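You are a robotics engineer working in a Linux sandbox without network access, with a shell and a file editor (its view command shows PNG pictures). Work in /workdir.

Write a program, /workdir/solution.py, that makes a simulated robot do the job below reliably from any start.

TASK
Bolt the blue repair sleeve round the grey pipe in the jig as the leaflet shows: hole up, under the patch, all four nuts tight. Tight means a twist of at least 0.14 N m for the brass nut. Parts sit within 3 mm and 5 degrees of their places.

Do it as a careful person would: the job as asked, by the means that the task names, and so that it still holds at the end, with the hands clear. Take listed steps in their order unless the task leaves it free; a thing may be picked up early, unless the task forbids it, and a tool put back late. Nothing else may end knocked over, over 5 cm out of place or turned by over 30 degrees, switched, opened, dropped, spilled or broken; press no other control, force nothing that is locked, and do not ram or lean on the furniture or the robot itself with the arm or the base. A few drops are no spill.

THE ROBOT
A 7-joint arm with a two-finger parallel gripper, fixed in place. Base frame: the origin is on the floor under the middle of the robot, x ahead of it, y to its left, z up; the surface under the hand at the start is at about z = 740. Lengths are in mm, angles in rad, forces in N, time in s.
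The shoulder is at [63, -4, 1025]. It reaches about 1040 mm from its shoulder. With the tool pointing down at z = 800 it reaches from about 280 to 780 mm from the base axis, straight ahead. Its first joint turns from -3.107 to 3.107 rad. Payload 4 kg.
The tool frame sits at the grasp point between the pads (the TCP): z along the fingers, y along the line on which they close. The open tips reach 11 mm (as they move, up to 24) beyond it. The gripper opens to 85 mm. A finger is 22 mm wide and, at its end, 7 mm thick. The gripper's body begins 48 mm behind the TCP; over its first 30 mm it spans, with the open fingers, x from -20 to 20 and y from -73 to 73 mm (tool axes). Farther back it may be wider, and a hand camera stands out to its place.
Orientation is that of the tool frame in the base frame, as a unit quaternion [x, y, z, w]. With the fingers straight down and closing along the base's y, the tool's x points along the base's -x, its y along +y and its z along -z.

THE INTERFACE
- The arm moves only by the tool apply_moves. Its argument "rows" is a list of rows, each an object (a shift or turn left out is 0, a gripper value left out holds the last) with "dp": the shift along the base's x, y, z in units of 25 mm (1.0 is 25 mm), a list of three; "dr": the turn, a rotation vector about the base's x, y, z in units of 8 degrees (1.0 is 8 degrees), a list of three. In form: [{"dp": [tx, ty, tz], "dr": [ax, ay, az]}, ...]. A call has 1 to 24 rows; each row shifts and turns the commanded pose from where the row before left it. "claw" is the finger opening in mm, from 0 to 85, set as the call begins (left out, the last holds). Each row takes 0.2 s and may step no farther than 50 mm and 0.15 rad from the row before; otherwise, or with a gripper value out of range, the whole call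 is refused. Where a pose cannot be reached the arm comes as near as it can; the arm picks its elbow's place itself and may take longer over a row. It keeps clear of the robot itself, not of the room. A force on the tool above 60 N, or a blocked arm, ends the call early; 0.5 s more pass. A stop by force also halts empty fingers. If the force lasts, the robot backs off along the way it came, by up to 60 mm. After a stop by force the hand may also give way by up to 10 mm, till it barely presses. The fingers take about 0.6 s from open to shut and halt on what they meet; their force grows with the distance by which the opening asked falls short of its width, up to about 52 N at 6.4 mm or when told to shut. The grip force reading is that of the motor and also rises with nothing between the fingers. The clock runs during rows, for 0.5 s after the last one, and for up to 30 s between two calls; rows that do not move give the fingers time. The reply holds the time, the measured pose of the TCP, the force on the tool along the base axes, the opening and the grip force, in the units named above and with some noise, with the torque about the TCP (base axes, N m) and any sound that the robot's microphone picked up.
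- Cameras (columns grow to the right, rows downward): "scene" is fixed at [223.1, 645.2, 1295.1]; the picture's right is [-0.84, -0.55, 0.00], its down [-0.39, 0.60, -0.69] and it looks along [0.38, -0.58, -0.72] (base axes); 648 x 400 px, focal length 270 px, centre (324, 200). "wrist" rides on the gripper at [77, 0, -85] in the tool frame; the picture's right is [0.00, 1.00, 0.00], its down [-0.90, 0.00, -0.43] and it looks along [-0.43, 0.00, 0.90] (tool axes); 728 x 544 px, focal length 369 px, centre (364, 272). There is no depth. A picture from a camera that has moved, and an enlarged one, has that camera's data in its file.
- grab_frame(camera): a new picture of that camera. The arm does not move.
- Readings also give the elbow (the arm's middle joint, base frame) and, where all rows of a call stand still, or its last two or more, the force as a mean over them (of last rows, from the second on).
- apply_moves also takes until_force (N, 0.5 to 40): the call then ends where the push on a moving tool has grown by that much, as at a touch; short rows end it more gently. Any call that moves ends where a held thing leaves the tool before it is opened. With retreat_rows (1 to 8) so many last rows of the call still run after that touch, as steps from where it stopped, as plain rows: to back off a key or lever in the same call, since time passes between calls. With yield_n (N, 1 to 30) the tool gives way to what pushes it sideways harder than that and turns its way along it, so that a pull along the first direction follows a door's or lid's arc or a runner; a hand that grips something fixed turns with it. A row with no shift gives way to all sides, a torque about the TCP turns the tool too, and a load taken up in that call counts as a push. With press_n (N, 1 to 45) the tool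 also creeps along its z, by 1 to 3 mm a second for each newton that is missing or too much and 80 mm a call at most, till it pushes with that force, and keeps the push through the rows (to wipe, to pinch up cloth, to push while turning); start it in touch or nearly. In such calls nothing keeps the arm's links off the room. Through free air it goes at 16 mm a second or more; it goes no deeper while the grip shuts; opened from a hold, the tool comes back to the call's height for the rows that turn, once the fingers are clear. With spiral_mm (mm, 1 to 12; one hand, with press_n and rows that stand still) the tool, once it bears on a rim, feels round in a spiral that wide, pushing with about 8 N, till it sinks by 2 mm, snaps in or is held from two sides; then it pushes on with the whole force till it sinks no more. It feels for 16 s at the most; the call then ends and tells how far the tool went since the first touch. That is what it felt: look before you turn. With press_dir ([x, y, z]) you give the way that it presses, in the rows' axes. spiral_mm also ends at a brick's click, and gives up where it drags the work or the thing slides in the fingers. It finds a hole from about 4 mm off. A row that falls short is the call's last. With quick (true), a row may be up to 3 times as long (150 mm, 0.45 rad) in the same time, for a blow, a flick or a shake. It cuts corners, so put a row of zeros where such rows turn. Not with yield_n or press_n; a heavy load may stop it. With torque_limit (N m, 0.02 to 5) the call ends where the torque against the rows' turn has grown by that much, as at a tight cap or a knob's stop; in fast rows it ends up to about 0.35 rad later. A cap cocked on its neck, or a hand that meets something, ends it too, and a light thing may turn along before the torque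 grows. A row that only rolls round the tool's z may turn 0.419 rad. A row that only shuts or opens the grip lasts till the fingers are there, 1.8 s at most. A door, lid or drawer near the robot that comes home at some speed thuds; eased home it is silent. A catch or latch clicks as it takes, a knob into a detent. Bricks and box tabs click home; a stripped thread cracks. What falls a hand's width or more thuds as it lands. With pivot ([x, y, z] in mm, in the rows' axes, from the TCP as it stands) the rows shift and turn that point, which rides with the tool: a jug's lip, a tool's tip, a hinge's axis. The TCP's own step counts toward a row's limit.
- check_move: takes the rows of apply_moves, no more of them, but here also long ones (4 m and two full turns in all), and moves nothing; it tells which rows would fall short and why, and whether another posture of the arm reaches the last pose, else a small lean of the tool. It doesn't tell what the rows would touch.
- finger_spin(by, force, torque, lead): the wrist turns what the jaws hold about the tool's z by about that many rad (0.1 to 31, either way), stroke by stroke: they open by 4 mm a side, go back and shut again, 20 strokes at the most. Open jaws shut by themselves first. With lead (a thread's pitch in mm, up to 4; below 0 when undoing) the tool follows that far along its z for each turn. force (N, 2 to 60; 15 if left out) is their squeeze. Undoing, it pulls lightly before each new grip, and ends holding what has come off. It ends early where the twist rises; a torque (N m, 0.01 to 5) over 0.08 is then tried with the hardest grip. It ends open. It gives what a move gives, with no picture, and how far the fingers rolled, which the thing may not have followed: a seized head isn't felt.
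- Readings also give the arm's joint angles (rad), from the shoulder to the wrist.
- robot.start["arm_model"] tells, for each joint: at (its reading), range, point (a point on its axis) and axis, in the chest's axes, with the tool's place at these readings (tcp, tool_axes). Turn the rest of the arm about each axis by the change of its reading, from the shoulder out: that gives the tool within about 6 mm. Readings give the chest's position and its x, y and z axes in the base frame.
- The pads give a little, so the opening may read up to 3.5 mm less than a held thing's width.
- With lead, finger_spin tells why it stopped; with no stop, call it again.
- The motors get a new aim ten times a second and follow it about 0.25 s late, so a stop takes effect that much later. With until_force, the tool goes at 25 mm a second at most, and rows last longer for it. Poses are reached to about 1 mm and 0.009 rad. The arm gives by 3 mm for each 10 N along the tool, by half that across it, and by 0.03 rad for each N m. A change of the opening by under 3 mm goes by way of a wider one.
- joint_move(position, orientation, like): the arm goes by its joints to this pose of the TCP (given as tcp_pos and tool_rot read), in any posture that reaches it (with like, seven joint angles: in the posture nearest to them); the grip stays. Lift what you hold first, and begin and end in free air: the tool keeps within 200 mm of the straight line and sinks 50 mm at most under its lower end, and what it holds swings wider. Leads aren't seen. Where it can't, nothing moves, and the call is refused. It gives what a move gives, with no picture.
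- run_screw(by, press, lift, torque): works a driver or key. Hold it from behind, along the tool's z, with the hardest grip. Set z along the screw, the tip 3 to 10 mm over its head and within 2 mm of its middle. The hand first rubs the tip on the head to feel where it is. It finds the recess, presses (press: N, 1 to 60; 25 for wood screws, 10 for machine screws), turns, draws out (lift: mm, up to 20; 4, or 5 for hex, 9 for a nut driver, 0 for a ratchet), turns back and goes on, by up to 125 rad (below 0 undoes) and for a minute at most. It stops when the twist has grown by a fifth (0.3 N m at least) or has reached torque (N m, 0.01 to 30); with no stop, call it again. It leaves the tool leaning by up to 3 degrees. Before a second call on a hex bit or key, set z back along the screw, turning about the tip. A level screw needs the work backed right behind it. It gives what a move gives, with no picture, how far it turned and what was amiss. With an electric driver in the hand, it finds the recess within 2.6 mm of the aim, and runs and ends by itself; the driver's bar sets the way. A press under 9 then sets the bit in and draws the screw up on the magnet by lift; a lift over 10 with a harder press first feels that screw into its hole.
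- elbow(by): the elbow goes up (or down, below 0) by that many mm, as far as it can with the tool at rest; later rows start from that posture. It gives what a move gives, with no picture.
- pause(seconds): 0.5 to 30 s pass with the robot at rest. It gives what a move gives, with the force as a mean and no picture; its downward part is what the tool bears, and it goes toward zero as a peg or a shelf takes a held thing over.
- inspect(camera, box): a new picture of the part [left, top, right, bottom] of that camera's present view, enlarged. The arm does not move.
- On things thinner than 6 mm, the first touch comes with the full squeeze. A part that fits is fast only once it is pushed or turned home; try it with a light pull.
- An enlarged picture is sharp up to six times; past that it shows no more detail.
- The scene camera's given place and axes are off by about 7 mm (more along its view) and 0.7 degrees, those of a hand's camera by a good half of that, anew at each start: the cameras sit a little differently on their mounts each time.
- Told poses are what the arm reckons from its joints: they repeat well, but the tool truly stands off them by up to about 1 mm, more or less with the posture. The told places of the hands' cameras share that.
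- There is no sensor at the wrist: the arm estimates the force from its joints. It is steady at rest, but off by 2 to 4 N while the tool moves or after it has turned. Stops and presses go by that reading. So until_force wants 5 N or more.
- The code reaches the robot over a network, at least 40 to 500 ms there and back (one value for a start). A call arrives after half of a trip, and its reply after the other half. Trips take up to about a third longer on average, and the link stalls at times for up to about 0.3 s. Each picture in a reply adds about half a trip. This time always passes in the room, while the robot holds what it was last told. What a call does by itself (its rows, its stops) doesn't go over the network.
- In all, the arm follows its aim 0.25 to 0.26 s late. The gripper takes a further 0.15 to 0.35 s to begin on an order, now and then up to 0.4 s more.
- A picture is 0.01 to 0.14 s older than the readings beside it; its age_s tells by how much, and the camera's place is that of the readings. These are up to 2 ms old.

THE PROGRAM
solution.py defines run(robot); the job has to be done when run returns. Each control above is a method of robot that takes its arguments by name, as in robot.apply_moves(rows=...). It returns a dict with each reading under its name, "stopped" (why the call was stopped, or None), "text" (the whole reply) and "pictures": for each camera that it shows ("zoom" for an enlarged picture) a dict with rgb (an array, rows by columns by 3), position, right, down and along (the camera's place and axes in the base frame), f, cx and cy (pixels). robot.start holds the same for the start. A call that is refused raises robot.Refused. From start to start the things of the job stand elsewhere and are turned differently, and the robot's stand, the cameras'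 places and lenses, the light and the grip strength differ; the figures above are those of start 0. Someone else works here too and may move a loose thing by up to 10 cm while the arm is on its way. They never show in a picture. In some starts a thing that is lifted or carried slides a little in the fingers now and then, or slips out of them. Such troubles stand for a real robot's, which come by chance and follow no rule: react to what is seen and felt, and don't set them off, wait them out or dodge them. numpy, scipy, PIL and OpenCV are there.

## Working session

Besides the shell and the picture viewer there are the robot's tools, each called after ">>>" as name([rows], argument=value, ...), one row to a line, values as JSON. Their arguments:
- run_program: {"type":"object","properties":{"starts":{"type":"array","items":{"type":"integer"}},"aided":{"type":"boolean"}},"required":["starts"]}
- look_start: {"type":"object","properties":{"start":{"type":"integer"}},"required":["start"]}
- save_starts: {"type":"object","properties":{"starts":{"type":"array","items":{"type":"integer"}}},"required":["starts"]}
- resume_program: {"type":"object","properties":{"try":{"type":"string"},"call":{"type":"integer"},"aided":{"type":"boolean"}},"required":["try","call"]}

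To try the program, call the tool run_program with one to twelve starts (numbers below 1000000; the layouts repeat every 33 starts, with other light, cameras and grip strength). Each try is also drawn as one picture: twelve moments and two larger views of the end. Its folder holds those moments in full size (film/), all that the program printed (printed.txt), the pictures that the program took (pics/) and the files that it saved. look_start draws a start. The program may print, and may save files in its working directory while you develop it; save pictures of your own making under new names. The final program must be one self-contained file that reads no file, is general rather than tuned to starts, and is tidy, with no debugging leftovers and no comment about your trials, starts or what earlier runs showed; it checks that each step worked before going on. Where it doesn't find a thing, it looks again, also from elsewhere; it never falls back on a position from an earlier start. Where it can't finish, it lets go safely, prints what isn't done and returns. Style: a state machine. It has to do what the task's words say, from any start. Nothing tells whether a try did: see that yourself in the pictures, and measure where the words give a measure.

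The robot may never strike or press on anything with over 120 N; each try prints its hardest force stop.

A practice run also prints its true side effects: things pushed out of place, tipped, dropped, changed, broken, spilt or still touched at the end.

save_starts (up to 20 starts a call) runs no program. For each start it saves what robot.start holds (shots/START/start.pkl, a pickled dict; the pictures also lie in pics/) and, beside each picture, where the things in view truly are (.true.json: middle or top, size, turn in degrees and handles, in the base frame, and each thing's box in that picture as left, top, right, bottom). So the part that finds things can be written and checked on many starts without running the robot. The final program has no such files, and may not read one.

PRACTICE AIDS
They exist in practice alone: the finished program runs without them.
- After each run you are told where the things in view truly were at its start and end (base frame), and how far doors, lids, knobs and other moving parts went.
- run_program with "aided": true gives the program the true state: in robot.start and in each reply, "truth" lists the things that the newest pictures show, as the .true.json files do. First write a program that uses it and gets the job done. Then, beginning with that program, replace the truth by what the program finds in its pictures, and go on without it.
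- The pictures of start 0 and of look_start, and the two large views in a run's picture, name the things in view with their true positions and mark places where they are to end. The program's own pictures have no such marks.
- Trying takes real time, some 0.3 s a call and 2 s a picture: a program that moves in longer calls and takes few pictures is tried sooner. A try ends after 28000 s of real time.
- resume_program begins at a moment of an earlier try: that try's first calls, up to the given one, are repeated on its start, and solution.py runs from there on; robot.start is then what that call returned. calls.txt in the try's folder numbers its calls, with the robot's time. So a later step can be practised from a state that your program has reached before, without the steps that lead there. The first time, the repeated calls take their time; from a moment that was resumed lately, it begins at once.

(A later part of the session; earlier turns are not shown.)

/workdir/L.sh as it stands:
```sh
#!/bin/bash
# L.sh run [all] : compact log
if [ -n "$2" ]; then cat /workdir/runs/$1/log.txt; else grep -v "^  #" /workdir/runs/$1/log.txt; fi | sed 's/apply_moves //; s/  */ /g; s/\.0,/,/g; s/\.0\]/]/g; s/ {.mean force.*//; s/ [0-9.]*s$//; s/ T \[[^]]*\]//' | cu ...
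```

>>> run_program(starts=[99,102,107,116,101,111,117,108,109,113], aided=true)

```text
start 99: the program ran to its end; ended at 1562 s after 437 calls; force stops 0; side effects: none; picture: runs/012_start99/film.png
truly, at the start (base frame, mm): studded lower shell middle [441.0, 131.0, 766.0], turned 142.0 degrees; holed grey pipe middle [416.0, 507.0, 753.0], turned 16.0 degrees; rubber patch middle [408.0, 389.0, 748.0], turned 34.0 degrees; arched upper shell middle [585.0, 101.0, 750.0], turned -78.0 degrees; thick washer middle [516.0, 374.0, 767.0], turned -82.0 degrees; thick washer middle [521.0, 334.0, 767.0], turned -82.0 degrees; thick washer middle [527.0, 295.0, 767.0], turned -82.0 degrees; thick washer middle [533.0, 255.0, 767.0], turned -82.0 degrees; brass nut middle [476.0, 368.0, 771.0], turned -82.0 degrees; brass nut middle [482.0, 328.0, 771.0], turned -82.0 degrees; brass nut middle [488.0, 289.0, 771.0], turned -82.0 degrees; brass nut middle [493.0, 249.0, 771.0], turned -82.0 degrees; peg board middle [504.0, 312.0, 755.0], turned -82.0 degrees
truly, at the end (base frame, mm): studded lower shell middle [605.0, 280.0, 776.0], turned 90.0 degrees; holed grey pipe middle [605.0, 279.0, 772.0], turned -90.0 degrees; rubber patch middle [606.0, 279.0, 780.0], turned 90.0 degrees; arched upper shell middle [606.0, 281.0, 782.0], turned -90.0 degrees; thick washer middle [635.0, 297.0, 793.0], turned -98.0 degrees; thick washer middle [575.0, 263.0, 793.0], turned -89.0 degrees; thick washer middle [636.0, 264.0, 793.0], turned -95.0 degrees; thick washer middle [575.0, 297.0, 793.0], turned -81.0 degrees; brass nut middle [636.0, 297.0, 800.0], turned 65.0 degrees; brass nut middle [575.0, 263.0, 800.0], turned 65.0 degrees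; brass nut middle [636.0, 263.0, 800.0], turned 67.0 degrees; brass nut middle [575.0, 297.0, 800.0], turned 81.0 degrees; peg board middle [504.0, 311.0, 755.0], turned -82.0 degrees; tee socket wrench middle [715.0, 88.0, 808.0], turned -81.0 degrees; pipe rest middle [545.0, 511.0, 752.0], turned 22.0 degrees; wrench block middle [715.0, 88.0, 760.0], turned -81.0 degrees
patch: the fingers did not close on the patch
The sleeve is bolted on.

start 102: the program ran to its end; ended at 1421 s after 390 calls; force stops 0; side effects: none; picture: runs/012_start102/film.png
truly, at the start (base frame, mm): studded lower shell middle [599.0, 126.0, 766.0], turned 160.0 degrees; holed grey pipe middle [577.0, 280.0, 753.0], turned 103.0 degrees; rubber patch middle [805.0, 343.0, 748.0], turned -145.0 degrees; arched upper shell middle [700.0, 98.0, 750.0], turned -170.0 degrees; thick washer middle [518.0, 357.0, 767.0], turned -90.0 degrees; thick washer middle [518.0, 317.0, 767.0], turned -90.0 degrees; thick washer middle [518.0, 277.0, 767.0], turned -90.0 degrees; thick washer middle [518.0, 237.0, 767.0], turned -90.0 degrees; brass nut middle [478.0, 357.0, 771.0], turned -90.0 degrees; brass nut middle [478.0, 317.0, 771.0], turned -90.0 degrees; brass nut middle [478.0, 277.0, 771.0], turned -90.0 degrees; tee socket wrench middle [824.0, 76.0, 808.0], turned -74.0 degrees; wrench block middle [824.0, 76.0, 760.0], turned -74.0 degrees
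truly, at the end (base frame, mm): studded lower shell middle [705.0, 281.0, 776.0], turned 90.0 degrees; holed grey pipe middle [705.0, 279.0, 772.0], turned 90.0 degrees; arched upper shell middle [704.0, 280.0, 782.0], turned -90.0 degrees; thick washer middle [735.0, 297.0, 793.0], turned -17.0 degrees; thick washer middle [674.0, 264.0, 793.0], turned -98.0 degrees; thick washer middle [735.0, 263.0, 793.0], turned -108.0 degrees; thick washer middle [674.0, 297.0, 793.0], turned -91.0 degrees; brass nut middle [736.0, 297.0, 800.0], turned -70.0 degrees; brass nut middle [674.0, 264.0, 800.0], turned 49.0 degrees; brass nut middle [735.0, 263.0, 800.0], turned -53.0 degrees; brass nut middle [675.0, 298.0, 800.0], turned 66.0 degrees; tee socket wrench middle [824.0, 76.0, 808.0], turned -74.0 degrees; pipe rest middle [710.0, 480.0, 752.0], turned 0.0 degrees; peg board middle [498.0, 297.0, 755.0], turned -90.0 degrees; wrench block middle [824.0, 76.0, 760.0], turned -74.0 degrees; sleeve leaflet middle [977.0, 367.0, 873.0], turned -95.0 degrees
The sleeve is bolted on.

start 107: the program ran to its end; ended at 1339 s after 397 calls; force stops 0; side effects: none; picture: runs/012_start107/film.png
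truly, at the start (base frame, mm): studded lower shell middle [383.0, 75.0, 766.0], turned 166.0 degrees; holed grey pipe middle [552.0, 240.0, 770.0], turned -24.0 degrees; rubber patch middle [409.0, 416.0, 748.0], turned -27.0 degrees; arched upper shell middle [517.0, 53.0, 750.0], turned -151.0 degrees; thick washer middle [418.0, 226.0, 767.0], turned -88.0 degrees; thick washer middle [419.0, 186.0, 767.0], turned -88.0 degrees; tee socket wrench middle [630.0, 76.0, 808.0], turned -99.0 degrees; wrench block middle [630.0, 76.0, 760.0], turned -99.0 degrees; peg board middle [397.0, 246.0, 755.0], turned -88.0 degrees
truly, at the end (base frame, mm): studded lower shell middle [555.0, 230.0, 776.0], turned 90.0 degrees; holed grey pipe middle [555.0, 230.0, 772.0], turned 90.0 degrees; arched upper shell middle [556.0, 229.0, 782.0], turned -90.0 degrees; thick washer middle [586.0, 247.0, 793.0], turned -106.0 degrees; thick washer middle [525.0, 212.0, 793.0], turned -106.0 degrees; thick washer middle [586.0, 212.0, 793.0], turned -97.0 degrees; thick washer middle [525.0, 247.0, 793.0], turned -90.0 degrees; brass nut middle [586.0, 247.0, 800.0], turned 51.0 degrees; brass nut middle [525.0, 213.0, 800.0], turned 51.0 degrees; brass nut middle [586.0, 213.0, 800.0], turned 50.0 degrees; brass nut middle [525.0, 247.0, 800.0], turned 66.0 degrees; tee socket wrench middle [632.0, 75.0, 808.0], turned -97.0 degrees; peg board middle [397.0, 246.0, 755.0], turned -88.0 degrees; wrench block middle [632.0, 75.0, 760.0], turned -97.0 degrees; pipe rest middle [560.0, 432.0, 752.0], turned 0.0 degrees; sleeve leaflet middle [832.0, 314.0, 873.0], turned -100.0 degrees
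upper_shell: the arm stopped (stopped in row 8: the held thing left the tool; the commanded pose is now the measured one)
The sleeve is bolted on.

start 116: the program ran to its end; ended at 1520 s after 430 calls; force stops 0; side effects: none; picture: runs/012_start116/film.png
truly, at the start (base frame, mm): studded lower shell middle [417.0, 32.0, 766.0], turned -147.0 degrees; holed grey pipe middle [463.0, 518.0, 757.0], turned 78.0 degrees; rubber patch middle [350.0, 364.0, 748.0], turned -14.0 degrees; arched upper shell middle [561.0, 67.0, 750.0], turned -68.0 degrees; thick washer middle [426.0, 283.0, 767.0], turned -93.0 degrees; thick washer middle [424.0, 244.0, 767.0], turned -93.0 degrees; thick washer middle [422.0, 204.0, 767.0], turned -93.0 degrees; thick washer middle [419.0, 164.0, 767.0], turned -93.0 degrees; brass nut middle [386.0, 286.0, 771.0], turned -93.0 degrees; brass nut middle [384.0, 246.0, 771.0], turned -93.0 degrees; brass nut middle [382.0, 206.0, 771.0], turned -93.0 degrees; brass nut middle [379.0, 166.0, 771.0], turned -93.0 degrees; tee socket wrench middle [667.0, 24.0, 808.0], turned -109.0 degrees; wrench block middle [667.0, 24.0, 760.0], turned -109.0 degrees; peg board middle [403.0, 225.0, 755.0], turned -93.0 degrees
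truly, at the end (base frame, mm): studded lower shell middle [555.0, 230.0, 776.0], turned -90.0 degrees; holed grey pipe middle [555.0, 229.0, 772.0], turned 90.0 degrees; arched upper shell middle [555.0, 230.0, 782.0], turned -90.0 degrees; thick washer middle [585.0, 247.0, 793.0], turned -112.0 degrees; thick washer middle [525.0, 213.0, 793.0], turned -113.0 degrees; thick washer middle [586.0, 213.0, 793.0], turned -101.0 degrees; thick washer middle [525.0, 247.0, 793.0], turned -86.0 degrees; brass nut middle [586.0, 247.0, 800.0], turned 51.0 degrees; brass nut middle [525.0, 213.0, 800.0], turned 50.0 degrees; brass nut middle [586.0, 213.0, 800.0], turned 52.0 degrees; brass nut middle [525.0, 247.0, 800.0], turned 66.0 degrees; peg board middle [403.0, 225.0, 755.0], turned -93.0 degrees; tee socket wrench middle [667.0, 24.0, 808.0], turned -109.0 degrees; pipe rest middle [479.0, 459.0, 752.0], turned 12.0 degrees; wrench block middle [667.0, 24.0, 760.0], turned -109.0 degrees; sleeve leaflet middle [845.0, 280.0, 873.0], turned -84.0 degrees
The sleeve is bolted on.

start 101: the program ran to its end; ended at 1699 s after 633 calls; force stops 0; side effects: none; picture: runs/012_start101/film.png
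truly, at the start (base frame, mm): studded lower shell middle [522.0, 57.0, 766.0], turned -116.0 degrees; holed grey pipe middle [495.0, 439.0, 757.0], turned -114.0 degrees; rubber patch middle [422.0, 370.0, 748.0], turned -111.0 degrees; arched upper shell middle [650.0, 59.0, 750.0], turned -88.0 degrees; thick washer middle [553.0, 269.0, 767.0], turned -106.0 degrees; thick washer middle [542.0, 230.0, 767.0], turned -106.0 degrees; thick washer middle [531.0, 192.0, 767.0], turned -106.0 degrees; thick washer middle [520.0, 153.0, 767.0], turned -106.0 degrees; brass nut middle [514.0, 280.0, 771.0], turned -106.0 degrees; brass nut middle [503.0, 241.0, 771.0], turned -106.0 degrees; brass nut middle [493.0, 202.0, 771.0], turned -106.0 degrees; brass nut middle [482.0, 164.0, 771.0], turned -106.0 degrees; peg board middle [517.0, 216.0, 755.0], turned -106.0 degrees; tee socket wrench middle [742.0, 21.0, 808.0], turned -94.0 degrees; pipe rest middle [636.0, 431.0, 752.0], turned 1.0 degrees; purple drip tube middle [487.0, 513.0, 744.0]
truly, at the end (base frame, mm): studded lower shell middle [655.0, 231.0, 776.0], turned -90.0 degrees; holed grey pipe middle [655.0, 230.0, 772.0], turned -90.0 degrees; arched upper shell middle [655.0, 230.0, 782.0], turned -90.0 degrees; thick washer middle [671.0, 258.0, 787.0], turned -104.0 degrees; thick washer middle [625.0, 214.0, 793.0], turned -38.0 degrees; thick washer middle [685.0, 214.0, 793.0], turned -83.0 degrees; thick washer middle [624.0, 247.0, 793.0], turned 90.0 degrees; brass nut middle [514.0, 280.0, 771.0], turned -106.0 degrees; brass nut middle [625.0, 214.0, 800.0], turned 35.0 degrees; brass nut middle [686.0, 214.0, 800.0], turned 52.0 degrees; brass nut middle [625.0, 248.0, 800.0],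 turned 49.0 degrees; peg board middle [517.0, 216.0, 755.0], turned -106.0 degrees; tee socket wrench middle [742.0, 21.0, 808.0], turned -94.0 degrees; pipe rest middle [636.0, 431.0, 752.0], turned 1.0 degrees; sleeve leaflet middle [922.0, 254.0, 873.0], turned -93.0 degrees; wrench block middle [742.0, 21.0, 760.0], turned -94.0 degrees
washers: the washer 1 has left the fingers
washers: the fingers did not close on the washer 1
washers: the washer 2 has left the fingers
washers: the fingers did not close on the washer 2
washers: the fingers did not close on the washer 2
washers: the fingers did not close on the washer 2
washers: the washer 3 has left the fingers
washers: the washer 4 has left the fingers
washers: no grip on the washer 4 is free
washers: no grip on the washer 4 is free
washers: no grip on the washer 4 is free
Not done: fitting the washer 4, fitting the nut 1, fitting the nut 2, fitting the nut 3, fitting the nut 4, tightening the nut 1, tightening the nut 2, tightening the nut 3, tightening the nut 4
The sleeve is bolted on.

start 111: the program ran to its end; ended at 1800 s after 545 calls; force stops 0; side effects: none; picture: runs/012_start111/film.png
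truly, at the start (base frame, mm): studded lower shell middle [534.0, 130.0, 766.0], turned 1.0 degrees; holed grey pipe middle [516.0, 480.0, 753.0], turned 178.0 degrees; rubber patch middle [509.0, 543.0, 748.0], turned 72.0 degrees; arched upper shell middle [646.0, 141.0, 750.0], turned -91.0 degrees; thick washer middle [496.0, 373.0, 767.0], turned -96.0 degrees; thick washer middle [492.0, 333.0, 767.0], turned -96.0 degrees; thick washer middle [488.0, 293.0, 767.0], turned -96.0 degrees; thick washer middle [484.0, 253.0, 767.0], turned -96.0 degrees; brass nut middle [456.0, 377.0, 771.0], turned -96.0 degrees; brass nut middle [452.0, 337.0, 771.0], turned -96.0 degrees; brass nut middle [448.0, 297.0, 771.0], turned -96.0 degrees; brass nut middle [444.0, 258.0, 771.0], turned -96.0 degrees; peg board middle [470.0, 315.0, 755.0], turned -96.0 degrees
truly, at the end (base frame, mm): studded lower shell middle [655.0, 330.0, 776.0], turned 90.0 degrees; holed grey pipe middle [655.0, 329.0, 772.0], turned 90.0 degrees; arched upper shell middle [655.0, 331.0, 782.0], turned -90.0 degrees; thick washer middle [686.0, 347.0, 793.0], turned -101.0 degrees; thick washer middle [625.0, 312.0, 793.0], turned -109.0 degrees; thick washer middle [685.0, 314.0, 793.0], turned -112.0 degrees; thick washer middle [624.0, 347.0, 793.0], turned -98.0 degrees; brass nut middle [686.0, 347.0, 800.0], turned 156.0 degrees; brass nut middle [625.0, 313.0, 800.0], turned 50.0 degrees; brass nut middle [686.0, 313.0, 800.0], turned 52.0 degrees; brass nut middle [625.0, 347.0, 800.0], turned 51.0 degrees; tee socket wrench middle [735.0, 121.0, 808.0], turned -90.0 degrees; sleeve leaflet middle [894.0, 321.0, 873.0], turned -93.0 degrees; peg board middle [470.0, 315.0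, 755.0], turned -96.0 degrees; pipe rest middle [660.0, 530.0, 752.0], turned 0.0 degrees; wrench block middle [735.0, 121.0, 760.0], turned -90.0 degrees
nuts: the nut 1 has left the fingers
nuts: the nut 2 has left the fingers
nuts: the nut 3 has left the fingers
nuts: the nut 4 has left the fingers
nuts: the fingers did not close on the nut 4
The sleeve is bolted on.

start 117: the program ran to its end; ended at 1635 s after 570 calls; force stops 0; side effects: none; picture: runs/012_start117/film.png
truly, at the start (base frame, mm): studded lower shell middle [508.0, 44.0, 766.0], turned 38.0 degrees; holed grey pipe middle [686.0, 299.0, 763.0], turned 19.0 degrees; rubber patch middle [487.0, 356.0, 748.0], turned 180.0 degrees; arched upper shell middle [627.0, 11.0, 750.0], turned -86.0 degrees; thick washer middle [533.0, 282.0, 767.0], turned -108.0 degrees; thick washer middle [520.0, 244.0, 767.0], turned -108.0 degrees; thick washer middle [507.0, 206.0, 767.0], turned -108.0 degrees; thick washer middle [495.0, 168.0, 767.0], turned -108.0 degrees; brass nut middle [495.0, 295.0, 771.0], turned -108.0 degrees; brass nut middle [482.0, 257.0, 771.0], turned -108.0 degrees; brass nut middle [469.0, 219.0, 771.0], turned -108.0 degrees; brass nut middle [457.0, 181.0, 771.0], turned -108.0 degrees; peg board middle [495.0, 232.0, 755.0], turned -108.0 degrees; tee socket wrench middle [752.0, 36.0, 808.0], turned -80.0 degrees; wrench block middle [752.0, 36.0, 760.0], turned -80.0 degrees
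truly, at the end (base frame, mm): studded lower shell middle [655.0, 230.0, 776.0], turned 90.0 degrees; holed grey pipe middle [655.0, 230.0, 772.0], turned 90.0 degrees; arched upper shell middle [655.0, 230.0, 782.0], turned -90.0 degrees; thick washer middle [685.0, 247.0, 793.0], turned -112.0 degrees; thick washer middle [625.0, 213.0, 793.0], turned -127.0 degrees; thick washer middle [686.0, 213.0, 793.0], turned -123.0 degrees; thick washer middle [520.0, 170.0, 749.0], turned 51.0 degrees; brass nut middle [686.0, 247.0, 800.0], turned 37.0 degrees; brass nut middle [625.0, 213.0, 800.0], turned 37.0 degrees; brass nut middle [686.0, 213.0, 800.0], turned 38.0 degrees; brass nut middle [457.0, 181.0, 771.0], turned -108.0 degrees; peg board middle [495.0, 232.0, 755.0], turned -108.0 degrees; tee socket wrench middle [752.0, 36.0, 808.0], turned -80.0 degrees; pipe rest middle [660.0, 430.0, 752.0], turned 1.0 degrees; wrench block middle [752.0, 36.0, 760.0], turned -80.0 degrees; sleeve leaflet middle [943.0, 280.0, 873.0], turned -84.0 degrees
washers: the washer 1 has left the fingers
washers: no grip on the washer 1 is free
washers: no grip on the washer 1 is free
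washers: no grip on the washer 1 is free
Not done: fitting the washer 1, fitting the washer 2, fitting the washer 3, fitting the washer 4, fitting the nut 1, fitting the nut 2, fitting the nut 3, fitting the nut 4, tightening the nut 1, tightening the nut 2, tightening the nut 3, tightening the nut 4
washers: the washer 3 has left the fingers
washers: the fingers did not close on the washer 3
washers: the fingers did not close on the washer 3
washers: the fingers did not close on the washer 3
washers: the fingers did not close on the washer 3
washers: the arm stopped (stopped in row 2: the held thing left the tool; the commanded pose is now the measured one)
nuts: the nut 3 has left the fingers
The sleeve is bolted on.

start 108: the program ran to its end; ended at 1511 s after 472 calls; force stops 0; side effects: none; picture: runs/012_start108/film.png
truly, at the start (base frame, mm): studded lower shell middle [385.0, 134.0, 766.0], turned -150.0 degrees; holed grey pipe middle [662.0, 466.0, 753.0], turned -103.0 degrees; rubber patch middle [378.0, 512.0, 748.0], turned -81.0 degrees; arched upper shell middle [532.0, 138.0, 750.0], turned -77.0 degrees; thick washer middle [460.0, 374.0, 767.0], turned -117.0 degrees; thick washer middle [441.0, 338.0, 767.0], turned -117.0 degrees; thick washer middle [423.0, 303.0, 767.0], turned -117.0 degrees; thick washer middle [405.0, 267.0, 767.0], turned -117.0 degrees; brass nut middle [424.0, 392.0, 771.0], turned -117.0 degrees; brass nut middle [406.0, 357.0, 771.0], turned -117.0 degrees; brass nut middle [387.0, 321.0, 771.0], turned -117.0 degrees; brass nut middle [369.0, 286.0, 771.0], turned -117.0 degrees; tee socket wrench middle [647.0, 177.0, 808.0], turned -70.0 degrees; peg board middle [414.0, 330.0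, 755.0], turned -117.0 degrees; wrench block middle [647.0, 177.0, 760.0], turned -70.0 degrees
truly, at the end (base frame, mm): studded lower shell middle [555.0, 330.0, 776.0], turned -90.0 degrees; holed grey pipe middle [555.0, 329.0, 772.0], turned -90.0 degrees; arched upper shell middle [554.0, 331.0, 782.0], turned -90.0 degrees; thick washer middle [585.0, 347.0, 793.0], turned -116.0 degrees; thick washer middle [524.0, 313.0, 793.0], turned -128.0 degrees; thick washer middle [585.0, 313.0, 793.0], turned 157.0 degrees; thick washer middle [524.0, 347.0, 793.0], turned -114.0 degrees; brass nut middle [585.0, 347.0, 800.0], turned 17.0 degrees; brass nut middle [524.0, 313.0, 800.0], turned 18.0 degrees; brass nut middle [585.0, 313.0, 800.0], turned 156.0 degrees; brass nut middle [524.0, 347.0, 800.0], turned 36.0 degrees; tee socket wrench middle [647.0, 177.0, 808.0], turned -70.0 degrees; peg board middle [412.0, 330.0, 755.0], turned -117.0 degrees; wrench block middle [647.0, 177.0, 760.0], turned -70.0 degrees; pipe rest middle [568.0, 527.0, 752.0], turned 6.0 degrees; sleeve leaflet middle [833.0, 323.0, 873.0], turned -87.0 degrees
pipe: the pipe has left the fingers
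washers: the washer 2 has left the fingers
nuts: the nut 2 has left the fingers
The sleeve is bolted on.

start 109: the program ran to its end; ended at 1698 s after 576 calls; force stops 0; side effects: none; picture: runs/012_start109/film.png
truly, at the start (base frame, mm): studded lower shell middle [429.0, 186.0, 766.0], turned 22.0 degrees; holed grey pipe middle [537.0, 671.0, 756.0], turned -4.0 degrees; rubber patch middle [498.0, 506.0, 748.0], turned -29.0 degrees; arched upper shell middle [545.0, 205.0, 750.0], turned 43.0 degrees; thick washer middle [511.0, 334.0, 767.0], turned -97.0 degrees; thick washer middle [507.0, 295.0, 767.0], turned -97.0 degrees; brass nut middle [467.0, 299.0, 771.0], turned -97.0 degrees
truly, at the end (base frame, mm): studded lower shell middle [605.0, 380.0, 776.0], turned 90.0 degrees; holed grey pipe middle [605.0, 379.0, 772.0], turned -90.0 degrees; rubber patch middle [606.0, 378.0, 780.0], turned -90.0 degrees; arched upper shell middle [605.0, 380.0, 782.0], turned 90.0 degrees; thick washer middle [635.0, 397.0, 793.0], turned -115.0 degrees; thick washer middle [575.0, 363.0, 793.0], turned -110.0 degrees; thick washer middle [635.0, 363.0, 793.0], turned -113.0 degrees; thick washer middle [575.0, 396.0, 793.0], turned -94.0 degrees; brass nut middle [636.0, 397.0, 800.0], turned 48.0 degrees; brass nut middle [575.0, 363.0, 800.0], turned 49.0 degrees; brass nut middle [636.0, 363.0, 800.0], turned 50.0 degrees; brass nut middle [575.0, 397.0, 800.0], turned 66.0 degrees; tee socket wrench middle [692.0, 241.0, 808.0], turned -78.0 degrees; peg board middle [493.0, 357.0, 755.0], turned -97.0 degrees; wrench block middle [692.0, 241.0, 760.0], turned -78.0 degrees; pipe rest middle [610.0, 580.0, 752.0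], turned 0.0 degrees
patch: the patch has left the fingers
recover: the patch is not to be found
upper_shell: the upper shell has left the fingers
upper_shell: the fingers met something on their way to the upper shell
The sleeve is bolted on.

start 113: the program ran to its end; ended at 3394 s after 1144 calls; force stops 0; side effects: none; picture: runs/012_start113/film.png
truly, at the start (base frame, mm): studded lower shell middle [524.0, 92.0, 766.0], turned -165.0 degrees; holed grey pipe middle [595.0, 431.0, 753.0], turned 171.0 degrees; rubber patch middle [432.0, 421.0, 748.0], turned 138.0 degrees; arched upper shell middle [633.0, 72.0, 750.0], turned -95.0 degrees; thick washer middle [560.0, 316.0, 767.0], turned -118.0 degrees; thick washer middle [542.0, 281.0, 767.0], turned -118.0 degrees; thick washer middle [523.0, 245.0, 767.0], turned -118.0 degrees; thick washer middle [505.0, 210.0, 767.0], turned -118.0 degrees; brass nut middle [506.0, 299.0, 771.0], turned -118.0 degrees; brass nut middle [488.0, 264.0, 771.0], turned -118.0 degrees; brass nut middle [469.0, 229.0, 771.0], turned -118.0 degrees; tee socket wrench middle [740.0, 86.0, 808.0], turned -104.0 degrees; wrench block middle [740.0, 86.0, 760.0], turned -104.0 degrees; peg board middle [515.0, 272.0, 755.0], turned -118.0 degrees
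truly, at the end (base frame, mm): studded lower shell middle [655.0, 280.0, 776.0], turned -90.0 degrees; holed grey pipe middle [655.0, 281.0, 772.0], turned 90.0 degrees; arched upper shell middle [655.0, 281.0, 782.0], turned -90.0 degrees; thick washer middle [685.0, 297.0, 793.0], turned -130.0 degrees; thick washer middle [625.0, 263.0, 793.0], turned -126.0 degrees; thick washer middle [685.0, 264.0, 793.0], turned -129.0 degrees; thick washer middle [625.0, 298.0, 793.0], turned -129.0 degrees; brass nut middle [685.0, 297.0, 800.0], turned 35.0 degrees; brass nut middle [636.0, 210.0, 757.0], turned 130.0 degrees; brass nut middle [685.0, 263.0, 800.0], turned 36.0 degrees; brass nut middle [624.0, 297.0, 800.0], turned 38.0 degrees; peg board middle [515.0, 274.0, 755.0], turned -117.0 degrees; tee socket wrench middle [740.0, 86.0, 808.0], turned -104.0 degrees; pipe rest middle [631.0, 467.0, 752.0], turned -14.0 degrees; sleeve leaflet middle [914.0, 240.0, 873.0], turned -97.0 degrees; wrench block middle [740.0, 86.0, 760.0], turned -104.0 degrees
lower_shell: the lower shell does not sit well in the fingers
patch: the fingers did not close on the patch
washers: the arm stopped (stopped in row 3: the held thing left the tool; the commanded pose is now the measured one)
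washers: the arm stopped (stopped in row 3: the held thing left the tool; the commanded pose is now the measured one)
washers: the fingers did not close on the washer 4
nuts: the arm stopped (stopped in row 8: the held thing left the tool; the commanded pose is now the measured one)
nuts: the nut 3 is not to be found
nuts: the nut 3 is not to be found
nuts: the nut 3 is not to be found
Not done: fitting the nut 3, fitting the nut 4, tightening the nut 1, tightening the nut 2, tightening the nut 3, tightening the nut 4
The sleeve is bolted on.
```

```bash
cd /workdir; for s in 99 102 107 116 101 111 117 108 109 113; do echo "== $s"; grep -E "^(SEAM|FINAL|END)" runs/012_start$s/log.txt | sed 's/truth.*tilt/tilt/' | cut -c1-150 | tr '\n' ';' | sed 's/FINAL[^;]*;FINAL/FINAL/'; echo; done; ./L.sh 012_start99 1 | grep -B9 -A3 "TROUBLE"
```

```text
== 99
SEAM -7.5 tilt 8 d=40.9 #410;SEAM 0.0 tilt 0 d=40.7 #424;FINAL [('shell', 0), (' pipe', 0), ('patch', 3), ('shell', 0)];END [] cpu 84 MB 192;
== 102
SEAM 7.5 tilt 8 d=41.1 #367;SEAM 2.0 tilt 2 d=40.7 #381;FINAL [('shell', 0), (' pipe', 2), ('patch', 2), ('shell', 0)];END [] cpu 81 MB 205;
== 107
SEAM -8.0 tilt 8 d=40.6 #370;SEAM 2.0 tilt 2 d=40.5 #384;FINAL [('shell', 0), (' pipe', 2), ('patch', 4), ('shell', 0)];END [] cpu 97 MB 191;
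== 116
SEAM 7.0 tilt 7 d=40.0 #403;SEAM 0.0 tilt 0 d=39.9 #417;FINAL [('shell', 0), (' pipe', 0), ('patch', 3), ('shell', 0)];END [] cpu 98 MB 201;
== 101
SEAM 7.5 tilt 8 d=40.1 #606;SEAM -0.5 tilt 0 d=40.1 #620;FINAL [('shell', 0), (' pipe', 0), ('patch', 3), ('shell', 0)];END [] cpu 211 MB 197;
== 111
SEAM 8.0 tilt 8 d=39.0 #522;SEAM 0.0 tilt 1 d=38.8 #536;FINAL [('shell', 0), (' pipe', 1), ('patch', 3), ('shell', 0)];END [] cpu 229 MB 199;
== 117
SEAM 7.5 tilt 7 d=41.3 #547;SEAM -1.0 tilt 1 d=41.7 #561;FINAL [('shell', 0), (' pipe', 1), ('patch', 3), ('shell', 0)];END [] cpu 178 MB 198;
== 108
SEAM 8.0 tilt 7 d=41.7 #445;SEAM 1.0 tilt 0 d=41.2 #459;FINAL [('shell', 0), (' pipe', 0), ('patch', 3), ('shell', 0)];END [] cpu 142 MB 198;
== 109
SEAM -7.0 tilt 8 d=39.8 #553;SEAM 0.5 tilt 1 d=39.8 #567;FINAL [('shell', 0), (' pipe', 1), ('patch', 3), ('shell', 0)];END [] cpu 175 MB 199;
== 113
SEAM 8.0 tilt 8 d=39.0 #1121;SEAM -0.5 tilt 0 d=39.4 #1135;FINAL [('shell', 0), (' pipe', 0), ('patch', 3), ('shell', 0)];END [] cpu 971 MB 209;
===== patch 353.6 #152
PLAN patch 0.1s hold [-0. 0. 31.65] z [ 0. -0. -1.] w 56 op 64 cost 0 goal [605.8 279.3 772.9] yaw 89.9 tilt 0.0
 #153 {'rows': 13, 'claw': 84.0} t 358.7 [408.5, 389.1, 826.3] F [2.3, -0.3, 0.8] w 84.4 0.1 
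 #154 inspect [297, 211, 445, 322]
CONFIRM patch True 0.77 [408.5 389.2 739.2] yaw 34.2 tilt 0.0 off [-0.41 0.11 -0.02] truth [408, 389, 748] 34 tilt 0 d=0.5 #154
PLAN patch 0.0s hold [-0. 0. 31.65] z [ 0. -0. -1.] w 56 op 64 cost 0 goal [605.8 279.3 772.9] yaw 89.9 tilt 0.0
 #155 {'rows': 3, 'claw': 64} t 361.5 [407.7, 390, 816.4] F [-0.2, -0.4, 1.5] w 64.4 0.1 
 #156 {'rows': 10, 'until_force': 10} t 364.4 [407.8, 389.5, 770.6] F [1.2, 0.2, 0.5] w 64.4 0.0 
 #157 {'rows': 3, 'claw': 48.0} t 366.3 [407.7, 389.5, 770.7] F [1.3, 0.9, -0.7] w 48.4 0.0
TROUBLE the fingers did not close on the patch
===== recover 366.3 #157
 #158 {'rows': 6} t 368.5 [407.7, 389.8, 826.6] F [0.9, -1.5, -2.3] w 48.4 0.0 
 #159 {'rows': 11, 'claw': 85.0} t 371.6 [424.6, 390.5, 897.7] F [0.6, -2, 1.9] w 85.2 0.1
```

```bash
cd /workdir && ./L.sh 012_start99 | grep -A14 "TROUBLE"; ./L.sh 012_start113 1 | grep -B6 "TROUBLE the fingers did not close on the patch";  ./L.sh 012_start113 | grep -A7 "TROUBLE the fingers did not close on the patch"; for s in 102 107 116 101 111 117 108; do ./L.sh 012_start$s 1 | grep -A8 "===== patch" | grep -E "CONFIRM|claw': 48" | cut -c1-120; done
```

```text
TROUBLE the fingers did not close on the patch
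===== recover 366.3 #157
EXAMINE patch False 0.19 [435.2 408.5 766.1] yaw 48.8 tilt 91.6 off [26.69 19.32 26.85] truth [431, 447, 748] 34 tilt 0 d=38.7 #168
DETECT patch [0.67] [432.5 446.3 739] yaw 34.4 tilt 0.0 truth [431, 447, 748] 34 tilt 0 d=1.7
EXAMINE patch True 0.69 [432.5 446.3 739.1] yaw 34.5 tilt 0.0 off [-0.06 -0.01 0.07] truth [431, 447, 748] 34 tilt 0 d=1.6 #184
===== clear_jig 427.1 #184
EXAMINE pipe True 0.64 [606.2 279.2 772.2] yaw 90.0 tilt 0.0 off [-0.12 -0.9 -0.67] truth [605, 280, 772] -90 tilt 2 d=1.5 #190
===== lower_shell 442.5 #190
===== pipe 442.5 #190
===== hole_up 442.5 #190
CONFIRM pipe True 0.69 [606.4 279.8 772.8] yaw 90.0 tilt 0.0 off [ 0.58 0.46 -0.07] truth [605, 280, 772] -90 tilt 2 d=1.4 #192
ROLL -2.1 truth [605, 280, 772] -90 tilt 2 d=1.4
===== patch 447.9 #193
PLAN patch 0.0s hold [-0. 0. 31.65] z [ 0. -0. -1.] w 56 op 64 cost 0 goal [605.8 279.3 772.9] yaw 89.9 tilt 0.0
CONFIRM patch True 0.81 [432.7 446.4 739.2] yaw 34.4 tilt 0.0 off [0.24 0.12 0.09] truth [431, 447, 748] 34 tilt 0 d=1.8 #195
 #178 inspect [290, 198, 440, 311]
CONFIRM patch True 0.79 [431.2 421.9 737.5] yaw 137.5 tilt 0.0 off [-0.34 0.17 0. ] truth [432, 421, 748] 138 tilt 0 d=1.2 #178
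PLAN patch 0.0s hold [ 0. -0. 31.65] z [-0. 0. -1.] w 56 op 64 cost 0 goal [653.9 281.6 771.4] yaw 89.7 tilt 0.0
 #179 {'rows': 3, 'claw': 64} t 352.8 [432.3, 421.5, 815.5] F [-1.8, 0.6, 0] w 64.4 0.1 
 #180 {'rows': 10, 'until_force': 10} t 355.3 [432.2, 420.8, 769.8] F [2.2, -0.4, 0.4] w 64.4 0.1 
 #181 {'rows': 3, 'claw': 48.0} t 356.9 [432.1, 420.9, 769.8] F [2.5, -0.5, 0.6] w 48.4 0.0
TROUBLE the fingers did not close on the patch
TROUBLE the fingers did not close on the patch
===== recover 356.9 #181
EXAMINE patch False 0.16 [442.1 412.0 755.1] yaw 49.0 tilt 64.5 off [10.89 -9.94 17.55] truth [439, 356, 748] 139 tilt 0 d=56.0 #190
DETECT patch [0.69] [438.0 357.1 737.4] yaw 138.9 tilt 0.0 truth [439, 356, 748] 139 tilt 0 d=1.5
EXAMINE patch True 0.60 [438.2 356.8 738.1] yaw 138.9 tilt 0.0 off [ 0.13 -0.24 0.64] truth [439, 356, 748] 139 tilt 0 d=1.2 #206
===== clear_jig 406.2 #206
EXAMINE pipe True 0.67 [654.3 281.1 771.3] yaw 90.0 tilt 0.0 off [ 0.15 -0.25 -0.08] truth [655, 280, 772] 90 tilt 0 d=1.3 #214
===== lower_shell 421.0 #214
CONFIRM patch True 0.63 [804.3 342.2 739.4] yaw 34.9 tilt 0.1 off [-0.08 0.18 -0.13] truth [805, 343, 748] -145 tilt 0 d
CONFIRM patch True 0.84 [408.6 415.7 737.9] yaw 153.5 tilt 0.0 off [-0.21 0.06 0.08] truth [409, 416, 748] -27 tilt 0 d=
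 #120 {'rows': 3, 'claw': 48.0} t 249.0 [409.7, 415.2, 770] F [1.8, -2.8, -1.8] w 56.1 43.1
CONFIRM lower shell True 0.67 [555.4 230.3 749.3] yaw 90.1 tilt 0.3 off [ 0.08 -0.12 -0.05] truth [555, 231, 776] 90 til
CONFIRM patch True 0.79 [351.6 364.0 738.3] yaw 166.3 tilt 0.0 off [-0.01 0.03 -0.1 ] truth [350, 364, 748] -14 tilt 0 d
 #193 {'rows': 3, 'claw': 48.0} t 446.8 [350.1, 363.8, 770] F [-1.5, -0.7, 1.5] w 56.2 45.7
CONFIRM patch False 0.04 [420.5 366.3 738.2] yaw 77.9 tilt 0.3 off [-0.83 -3.97 0.01] truth [451, 333, 748] -98 tilt 0 d
CONFIRM patch True 0.80 [507.2 544.7 738.1] yaw 71.8 tilt 0.1 off [-0.02 0.14 -0.02] truth [509, 543, 748] 72 tilt 0 d=2
 #108 {'rows': 3, 'claw': 48.0} t 211.3 [507.7, 544.4, 770.9] F [0.7, 0.3, 2.3] w 56.1 43.1
CONFIRM patch True 0.79 [486.7 354.8 738.7] yaw -0.2 tilt 0.0 off [-0.15 0.06 -0.08] truth [487, 356, 748] 180 tilt 0 d=
 #132 {'rows': 3, 'claw': 48.0} t 268.9 [487.5, 355.5, 770.8] F [1.6, 0, -1.2] w 56.0 45.7
CONFIRM patch True 0.78 [377.1 510.5 738.6] yaw 98.7 tilt 0.0 off [ 0.16 -0.38 0.05] truth [378, 512, 748] -81 tilt 0 d=
```

```bash
cd /workdir && cat src/b_parts.py
```

```text
# ---------------------------------------------------------------- the things of the job
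# x runs along the pipe (or the long side), z up from the underside; lengths in mm.

PIPE_RADIUS = 13.4
RING_RADIUS = 8.6
PLATE_TOP = 10.0
AXIS_HEIGHT = 22.4
STUD_TOP = 52.4
BOSS_TOP = 20.0
WASHER_HEIGHT = 3.0
NUT_HEIGHT = 10.0
PEG_SHOULDER = 25.6
REST_HEIGHT = 8.5 + PIPE_RADIUS * np.sqrt(2)
STUDS = [(17.0, 30.5), (-17.0, -30.5), (-17.0, 30.5), (17.0, -30.5)]
PEGS = (-60.0, -20.0, 20.0, 60.0)
SIDES = (-1, 1)
PARTS = ("lower shell", "pipe", "patch", "upper shell")
WASHERS = tuple(f"washer {k}" for k in (1, 2, 3, 4))
NUTS = tuple(f"nut {k}" for k in (1, 2, 3, 4))


def add_vee(shape, xs, foot, notch):
    for side in SIDES:
        shape.prism([(0, foot), (side * 22, foot), (side * 22, notch + 15), (side * 15, notch + 15), (0, notch)],
                    0, *xs, 0.5)


def jig_shape():
    shape = Shape(3.5)
    shape.box((-117.4, 117.4), (-49.6, 49.6), (0, PLATE_TOP), 0.4)
    for s in SIDES:
        shape.box((s * 102.5, s * 113.6), (-21.8, 21.8), (PLATE_TOP, 33.6), 0.3)
        add_vee(shape, (s * 80, s * 96), PLATE_TOP, 12.7)
        rail = [(0, PLATE_TOP), (6.1, PLATE_TOP), (6.1, 17), (2, 17), (0, 14.5)]
        shape.prism([(s * (22.5 + out), z) for out, z in rail], 0, -29.5, 29.5)
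        shape.prism([(z, s * (30.5 + out)) for out, z in rail], 1, -21.5, 21.5)
        for t in SIDES:
            shape.arc((s * 100, t * 38, 11), 2, 3.45)
    return shape


def add_stud(shape, centre):
    shape.rod(centre, 2, 22.1, STUD_TOP - 2, 3.96, 0.7)
    shape.rod(centre, 2, STUD_TOP - 2, STUD_TOP, 3.0, 0)
    shape.arc((*centre, STUD_TOP), 2, 3.0)
    return shape


def lower_shape():
    shape = Shape(2.0)
    shape.box((-29.8, 29.8), (-22, 22), (0, 4), 0.3)
    shape.vault(AXIS_HEIGHT, PIPE_RADIUS, 21, 29.6, np.pi + 0.05, 2 * np.pi - 0.05)
    for s in SIDES:
        shape.box((-29.7, 29.7), (s * 16.5, s * 41.2), (14.5, 22.1), 0.5)
        shape.box((-29.8, 29.8), (s * 17, s * 22), (0, 14.5), 0)
        shape.line((-29.5, s * PIPE_RADIUS, 22.1), (29.5, s * PIPE_RADIUS, 22.1), 0.5)
        for radius in (PIPE_RADIUS, 16.5):
            shape.arc((s * 29.6, 0, AXIS_HEIGHT), 0, radius, np.pi + 0.1, 2 * np.pi - 0.1, 0.5)
    for stud in STUDS:
        add_stud(shape, stud)
    return shape


def upper_shape():
    shape = Shape(2.0)
    shape.vault(0, 16.5, 21, 30, 0.1, np.pi - 0.1)
    shape.outline((0, 0), 0, -30, 30, 21, above=8)
    for s in SIDES:
        shape.box((-30, 30), (s * 19.4, s * 41.5), (0, 8.1), 0.5)
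        shape.arc((s * 30, 0, 0.1), 0, 16.5, 0.1, np.pi - 0.1)
        shape.arc((s * 30, 0, 0.1), 0, 21, 0.4, np.pi - 0.4)
    for stud in STUDS:
        shape.rod(stud, 2, 8.1, BOSS_TOP, 9.9, 0.5)
        shape.arc((*stud, BOSS_TOP), 2, 9.75, weight=0.7)
        shape.arc((*stud, BOSS_TOP), 2, 4.7, weight=1.5)
    return shape


def patch_shape():
    """Its origin lies on the axis of its curve, a little under its long edges."""
    shape = Shape(2.0)
    rim = 0.112
    shape.vault(0, PIPE_RADIUS, 16.45, 28, rim, np.pi - rim)
    shape.outline((0, 0), 0, -28, 28, 16.45, above=2.5)
    for s in SIDES:
        shape.line((-28, s * 16.35, 1.85), (28, s * 16.35, 1.85))
        shape.arc((s * 28, 0, 0), 0, 16.45, rim, np.pi - rim)
        shape.arc((s * 28, 0, 0), 0, 13.5, rim, np.pi - rim, 0.4)
    return shape


def pipe_shape():
    """Its origin is its middle, and its z points up wherever the hole is."""
    shape = Shape(2.5)
    shape.rod((0, 0), 0, -100, 100, PIPE_RADIUS, 0.6)
    for s in SIDES:
        shape.arc((s * 100, 0, 0), 0, PIPE_RADIUS, weight=1.5)
        shape.arc((s * 100, 0, 0), 0, 10.6)
    return shape


def washer_shape():
    """Its origin is its middle."""
    shape = Shape(1.0)
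    shape.rod((0, 0), 2, -WASHER_HEIGHT / 2, WASHER_HEIGHT / 2, 9.35, 0)
    for s, radius in product(SIDES, (4.6, 9.35)):
        shape.arc((0, 0, s * WASHER_HEIGHT / 2), 2, radius)
    return shape


def nut_shape():
    """Its origin is its middle, and two of its flats face along y."""
    shape = Shape(0.8)
    a = np.arange(6) * np.pi / 3
    shape.prism(7.52 * np.c_[np.cos(a), np.sin(a)], 2, -NUT_HEIGHT / 2, NUT_HEIGHT / 2)
    for s in SIDES:
        shape.arc((0, 0, s * NUT_HEIGHT / 2), 2, 4.25, weight=1.5)
    return shape


def board_shape():
    shape = Shape(3.5)
    shape.box((-81.8, 81.8), (-37.8, 37.8), (0, 13.8))
    for x in PEGS:
        for s in SIDES:
            shape.rod((x, s * 20), 2, 13.8, PEG_SHOULDER, 5.7, 0)
            shape.arc((x, s * 20, 29), 2, 4.0, weight=0.3)
    return shape


def rest_shape():
    shape = Shape(3.0)
    shape.box((-70, 70), (-19.5, 19.5), (0, 7.5))
    for s in SIDES:
        add_vee(shape, (s * 54, s * 70), 0, 8.5)
    return shape


def wrench_shape():
    """The tee wrench, standing in its block."""
    shape = Shape(3.5)
    shape.box((-45, 45), (-27, 27), (0, 40))
    shape.rod((0, 0), 2, 40, 118, 7, 0)
    shape.rod((0, 118), 0, -48, 48, 8)
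    return shape


def backdrop_shape():
    """The space that is left to the leaning leaflet and to whatever else stands behind the work."""
    shape = Shape()
    shape.prism([(0, 0), (0, 250), (340, 250)], 1, -500, 500, 0)
    return shape


def bench_shape():
    shape = Shape()
    shape.box((0, 1200), (-300, 1000), (-100, -0.5), 0)
    return shape


BENCH = bench_shape()
STUD = add_stud(Shape(1.0), (0, 0))
SHAPES = {"jig": jig_shape(), "lower shell": lower_shape(), "upper shell": upper_shape(), "patch": patch_shape(),
          "pipe": pipe_shape(), "washer": washer_shape(), "nut": nut_shape(), "peg board": board_shape(),
          "pipe rest": rest_shape(), "wrench": wrench_shape(), "backdrop": backdrop_shape()}


def kind_of(name):
    return name.rstrip(" 1234")


def shape_of(name):
    return SHAPES[kind_of(name)]


def standing(name):
    """How high a thing's origin is over what it stands on."""
    return -shape_of(name).wire[:, 2].min()


def resting(name, tip):
    """The pose in which a thing, tipped by that rotation vector, rests on the origin with its middle over it."""
    shape = shape_of(name)
    return shift(*-apply(turn(tip), shape.bounds[0])[:2], -lowest([(shape, turn(tip))])) @ turn(tip)


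def upright(name, place):
    """Of the poses in which a thing looks the same, the one whose z points up most and whose x is most level."""
    roll = np.arctan2(-place[2, 1], place[2, 2])
    if name == "pipe" or name == "patch" and abs(roll) < 12 * DEG:
        return place @ turn(roll * X)
    step = {"washer": 15, "nut": 60}.get(kind_of(name))
    if step is None:
        return place
    alike = [place @ turn(flip * X) @ turn(yaw * DEG * Z) for flip in (0, np.pi) for yaw in range(0, 180, step)]
    return max(alike, key=lambda T: T[2, 2] - abs(T[2, 0]))


# ---------------------------------------------------------------- the gripper, in the tool frame

FULLY_OPEN = 85.0
CAMERA_TILT = np.arcsin(0.4301)
NOMINAL_MOUNT = shift(76.9, 0, -84.7) @ turn(-CAMERA_TILT * Y) @ turn(np.pi / 2 * Z)


def tip_reach(opening):
    """How far the tips stand beyond the TCP: the fingers swing on links."""
    return np.sqrt(57.49 ** 2 - (opening / 2 - 5.6) ** 2) - 33.3


@lru_cache(maxsize=None)
def gripper_shape(opening):
    shape = Shape(1.5)
    half, tip = opening / 2, tip_reach(opening)
    for s in SIDES:
        inner, outer = s * half, s * (half + 6.6)
        shape.box((-11, 11), (inner, outer), (tip - 37.2, tip), 0)
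        shape.box((-7.5, 7.5), (outer, s * (half + 14)), (tip - 40, tip - 12), 0)
        for x, y in ((11, inner), (11, outer), (-11, inner)):
            shape.line((x, y, tip - 6), (x, y, tip - 35))
        shape.line((11, inner + s, tip - 3.05), (11, outer - s, tip - 3.05), 5.0)
        link = [(half + 1, tip - 38), (half + 15, tip - 38), (24, -80), (4, -80)]
        shape.prism([(s * y, z) for y, z in link], 0, -19.5, 19.5, 0)
        brace = [(half + 10, tip - 41), (half + 33, tip - 44), (68 - opening / 9, -85), (25, -85)]
        shape.prism([(s * y, z) for y, z in brace], 0, -14, 14, 0)
    shape.box((-20, 20), (-22, 22), (-90, -66), 0)
    return shape


def wrist_shape():
    """The gripper's body and the camera on it."""
    shape = Shape()
    shape.rod((0, 0), 2, -350, -85, 48, 0)
    shape.box((40, 105), (-48, 48), (-130, -70), 0)
    return shape


WRIST = wrist_shape()


def hand_at(tool, opening):
    return [(gripper_shape(round(opening)), tool), (WRIST, tool)]
```

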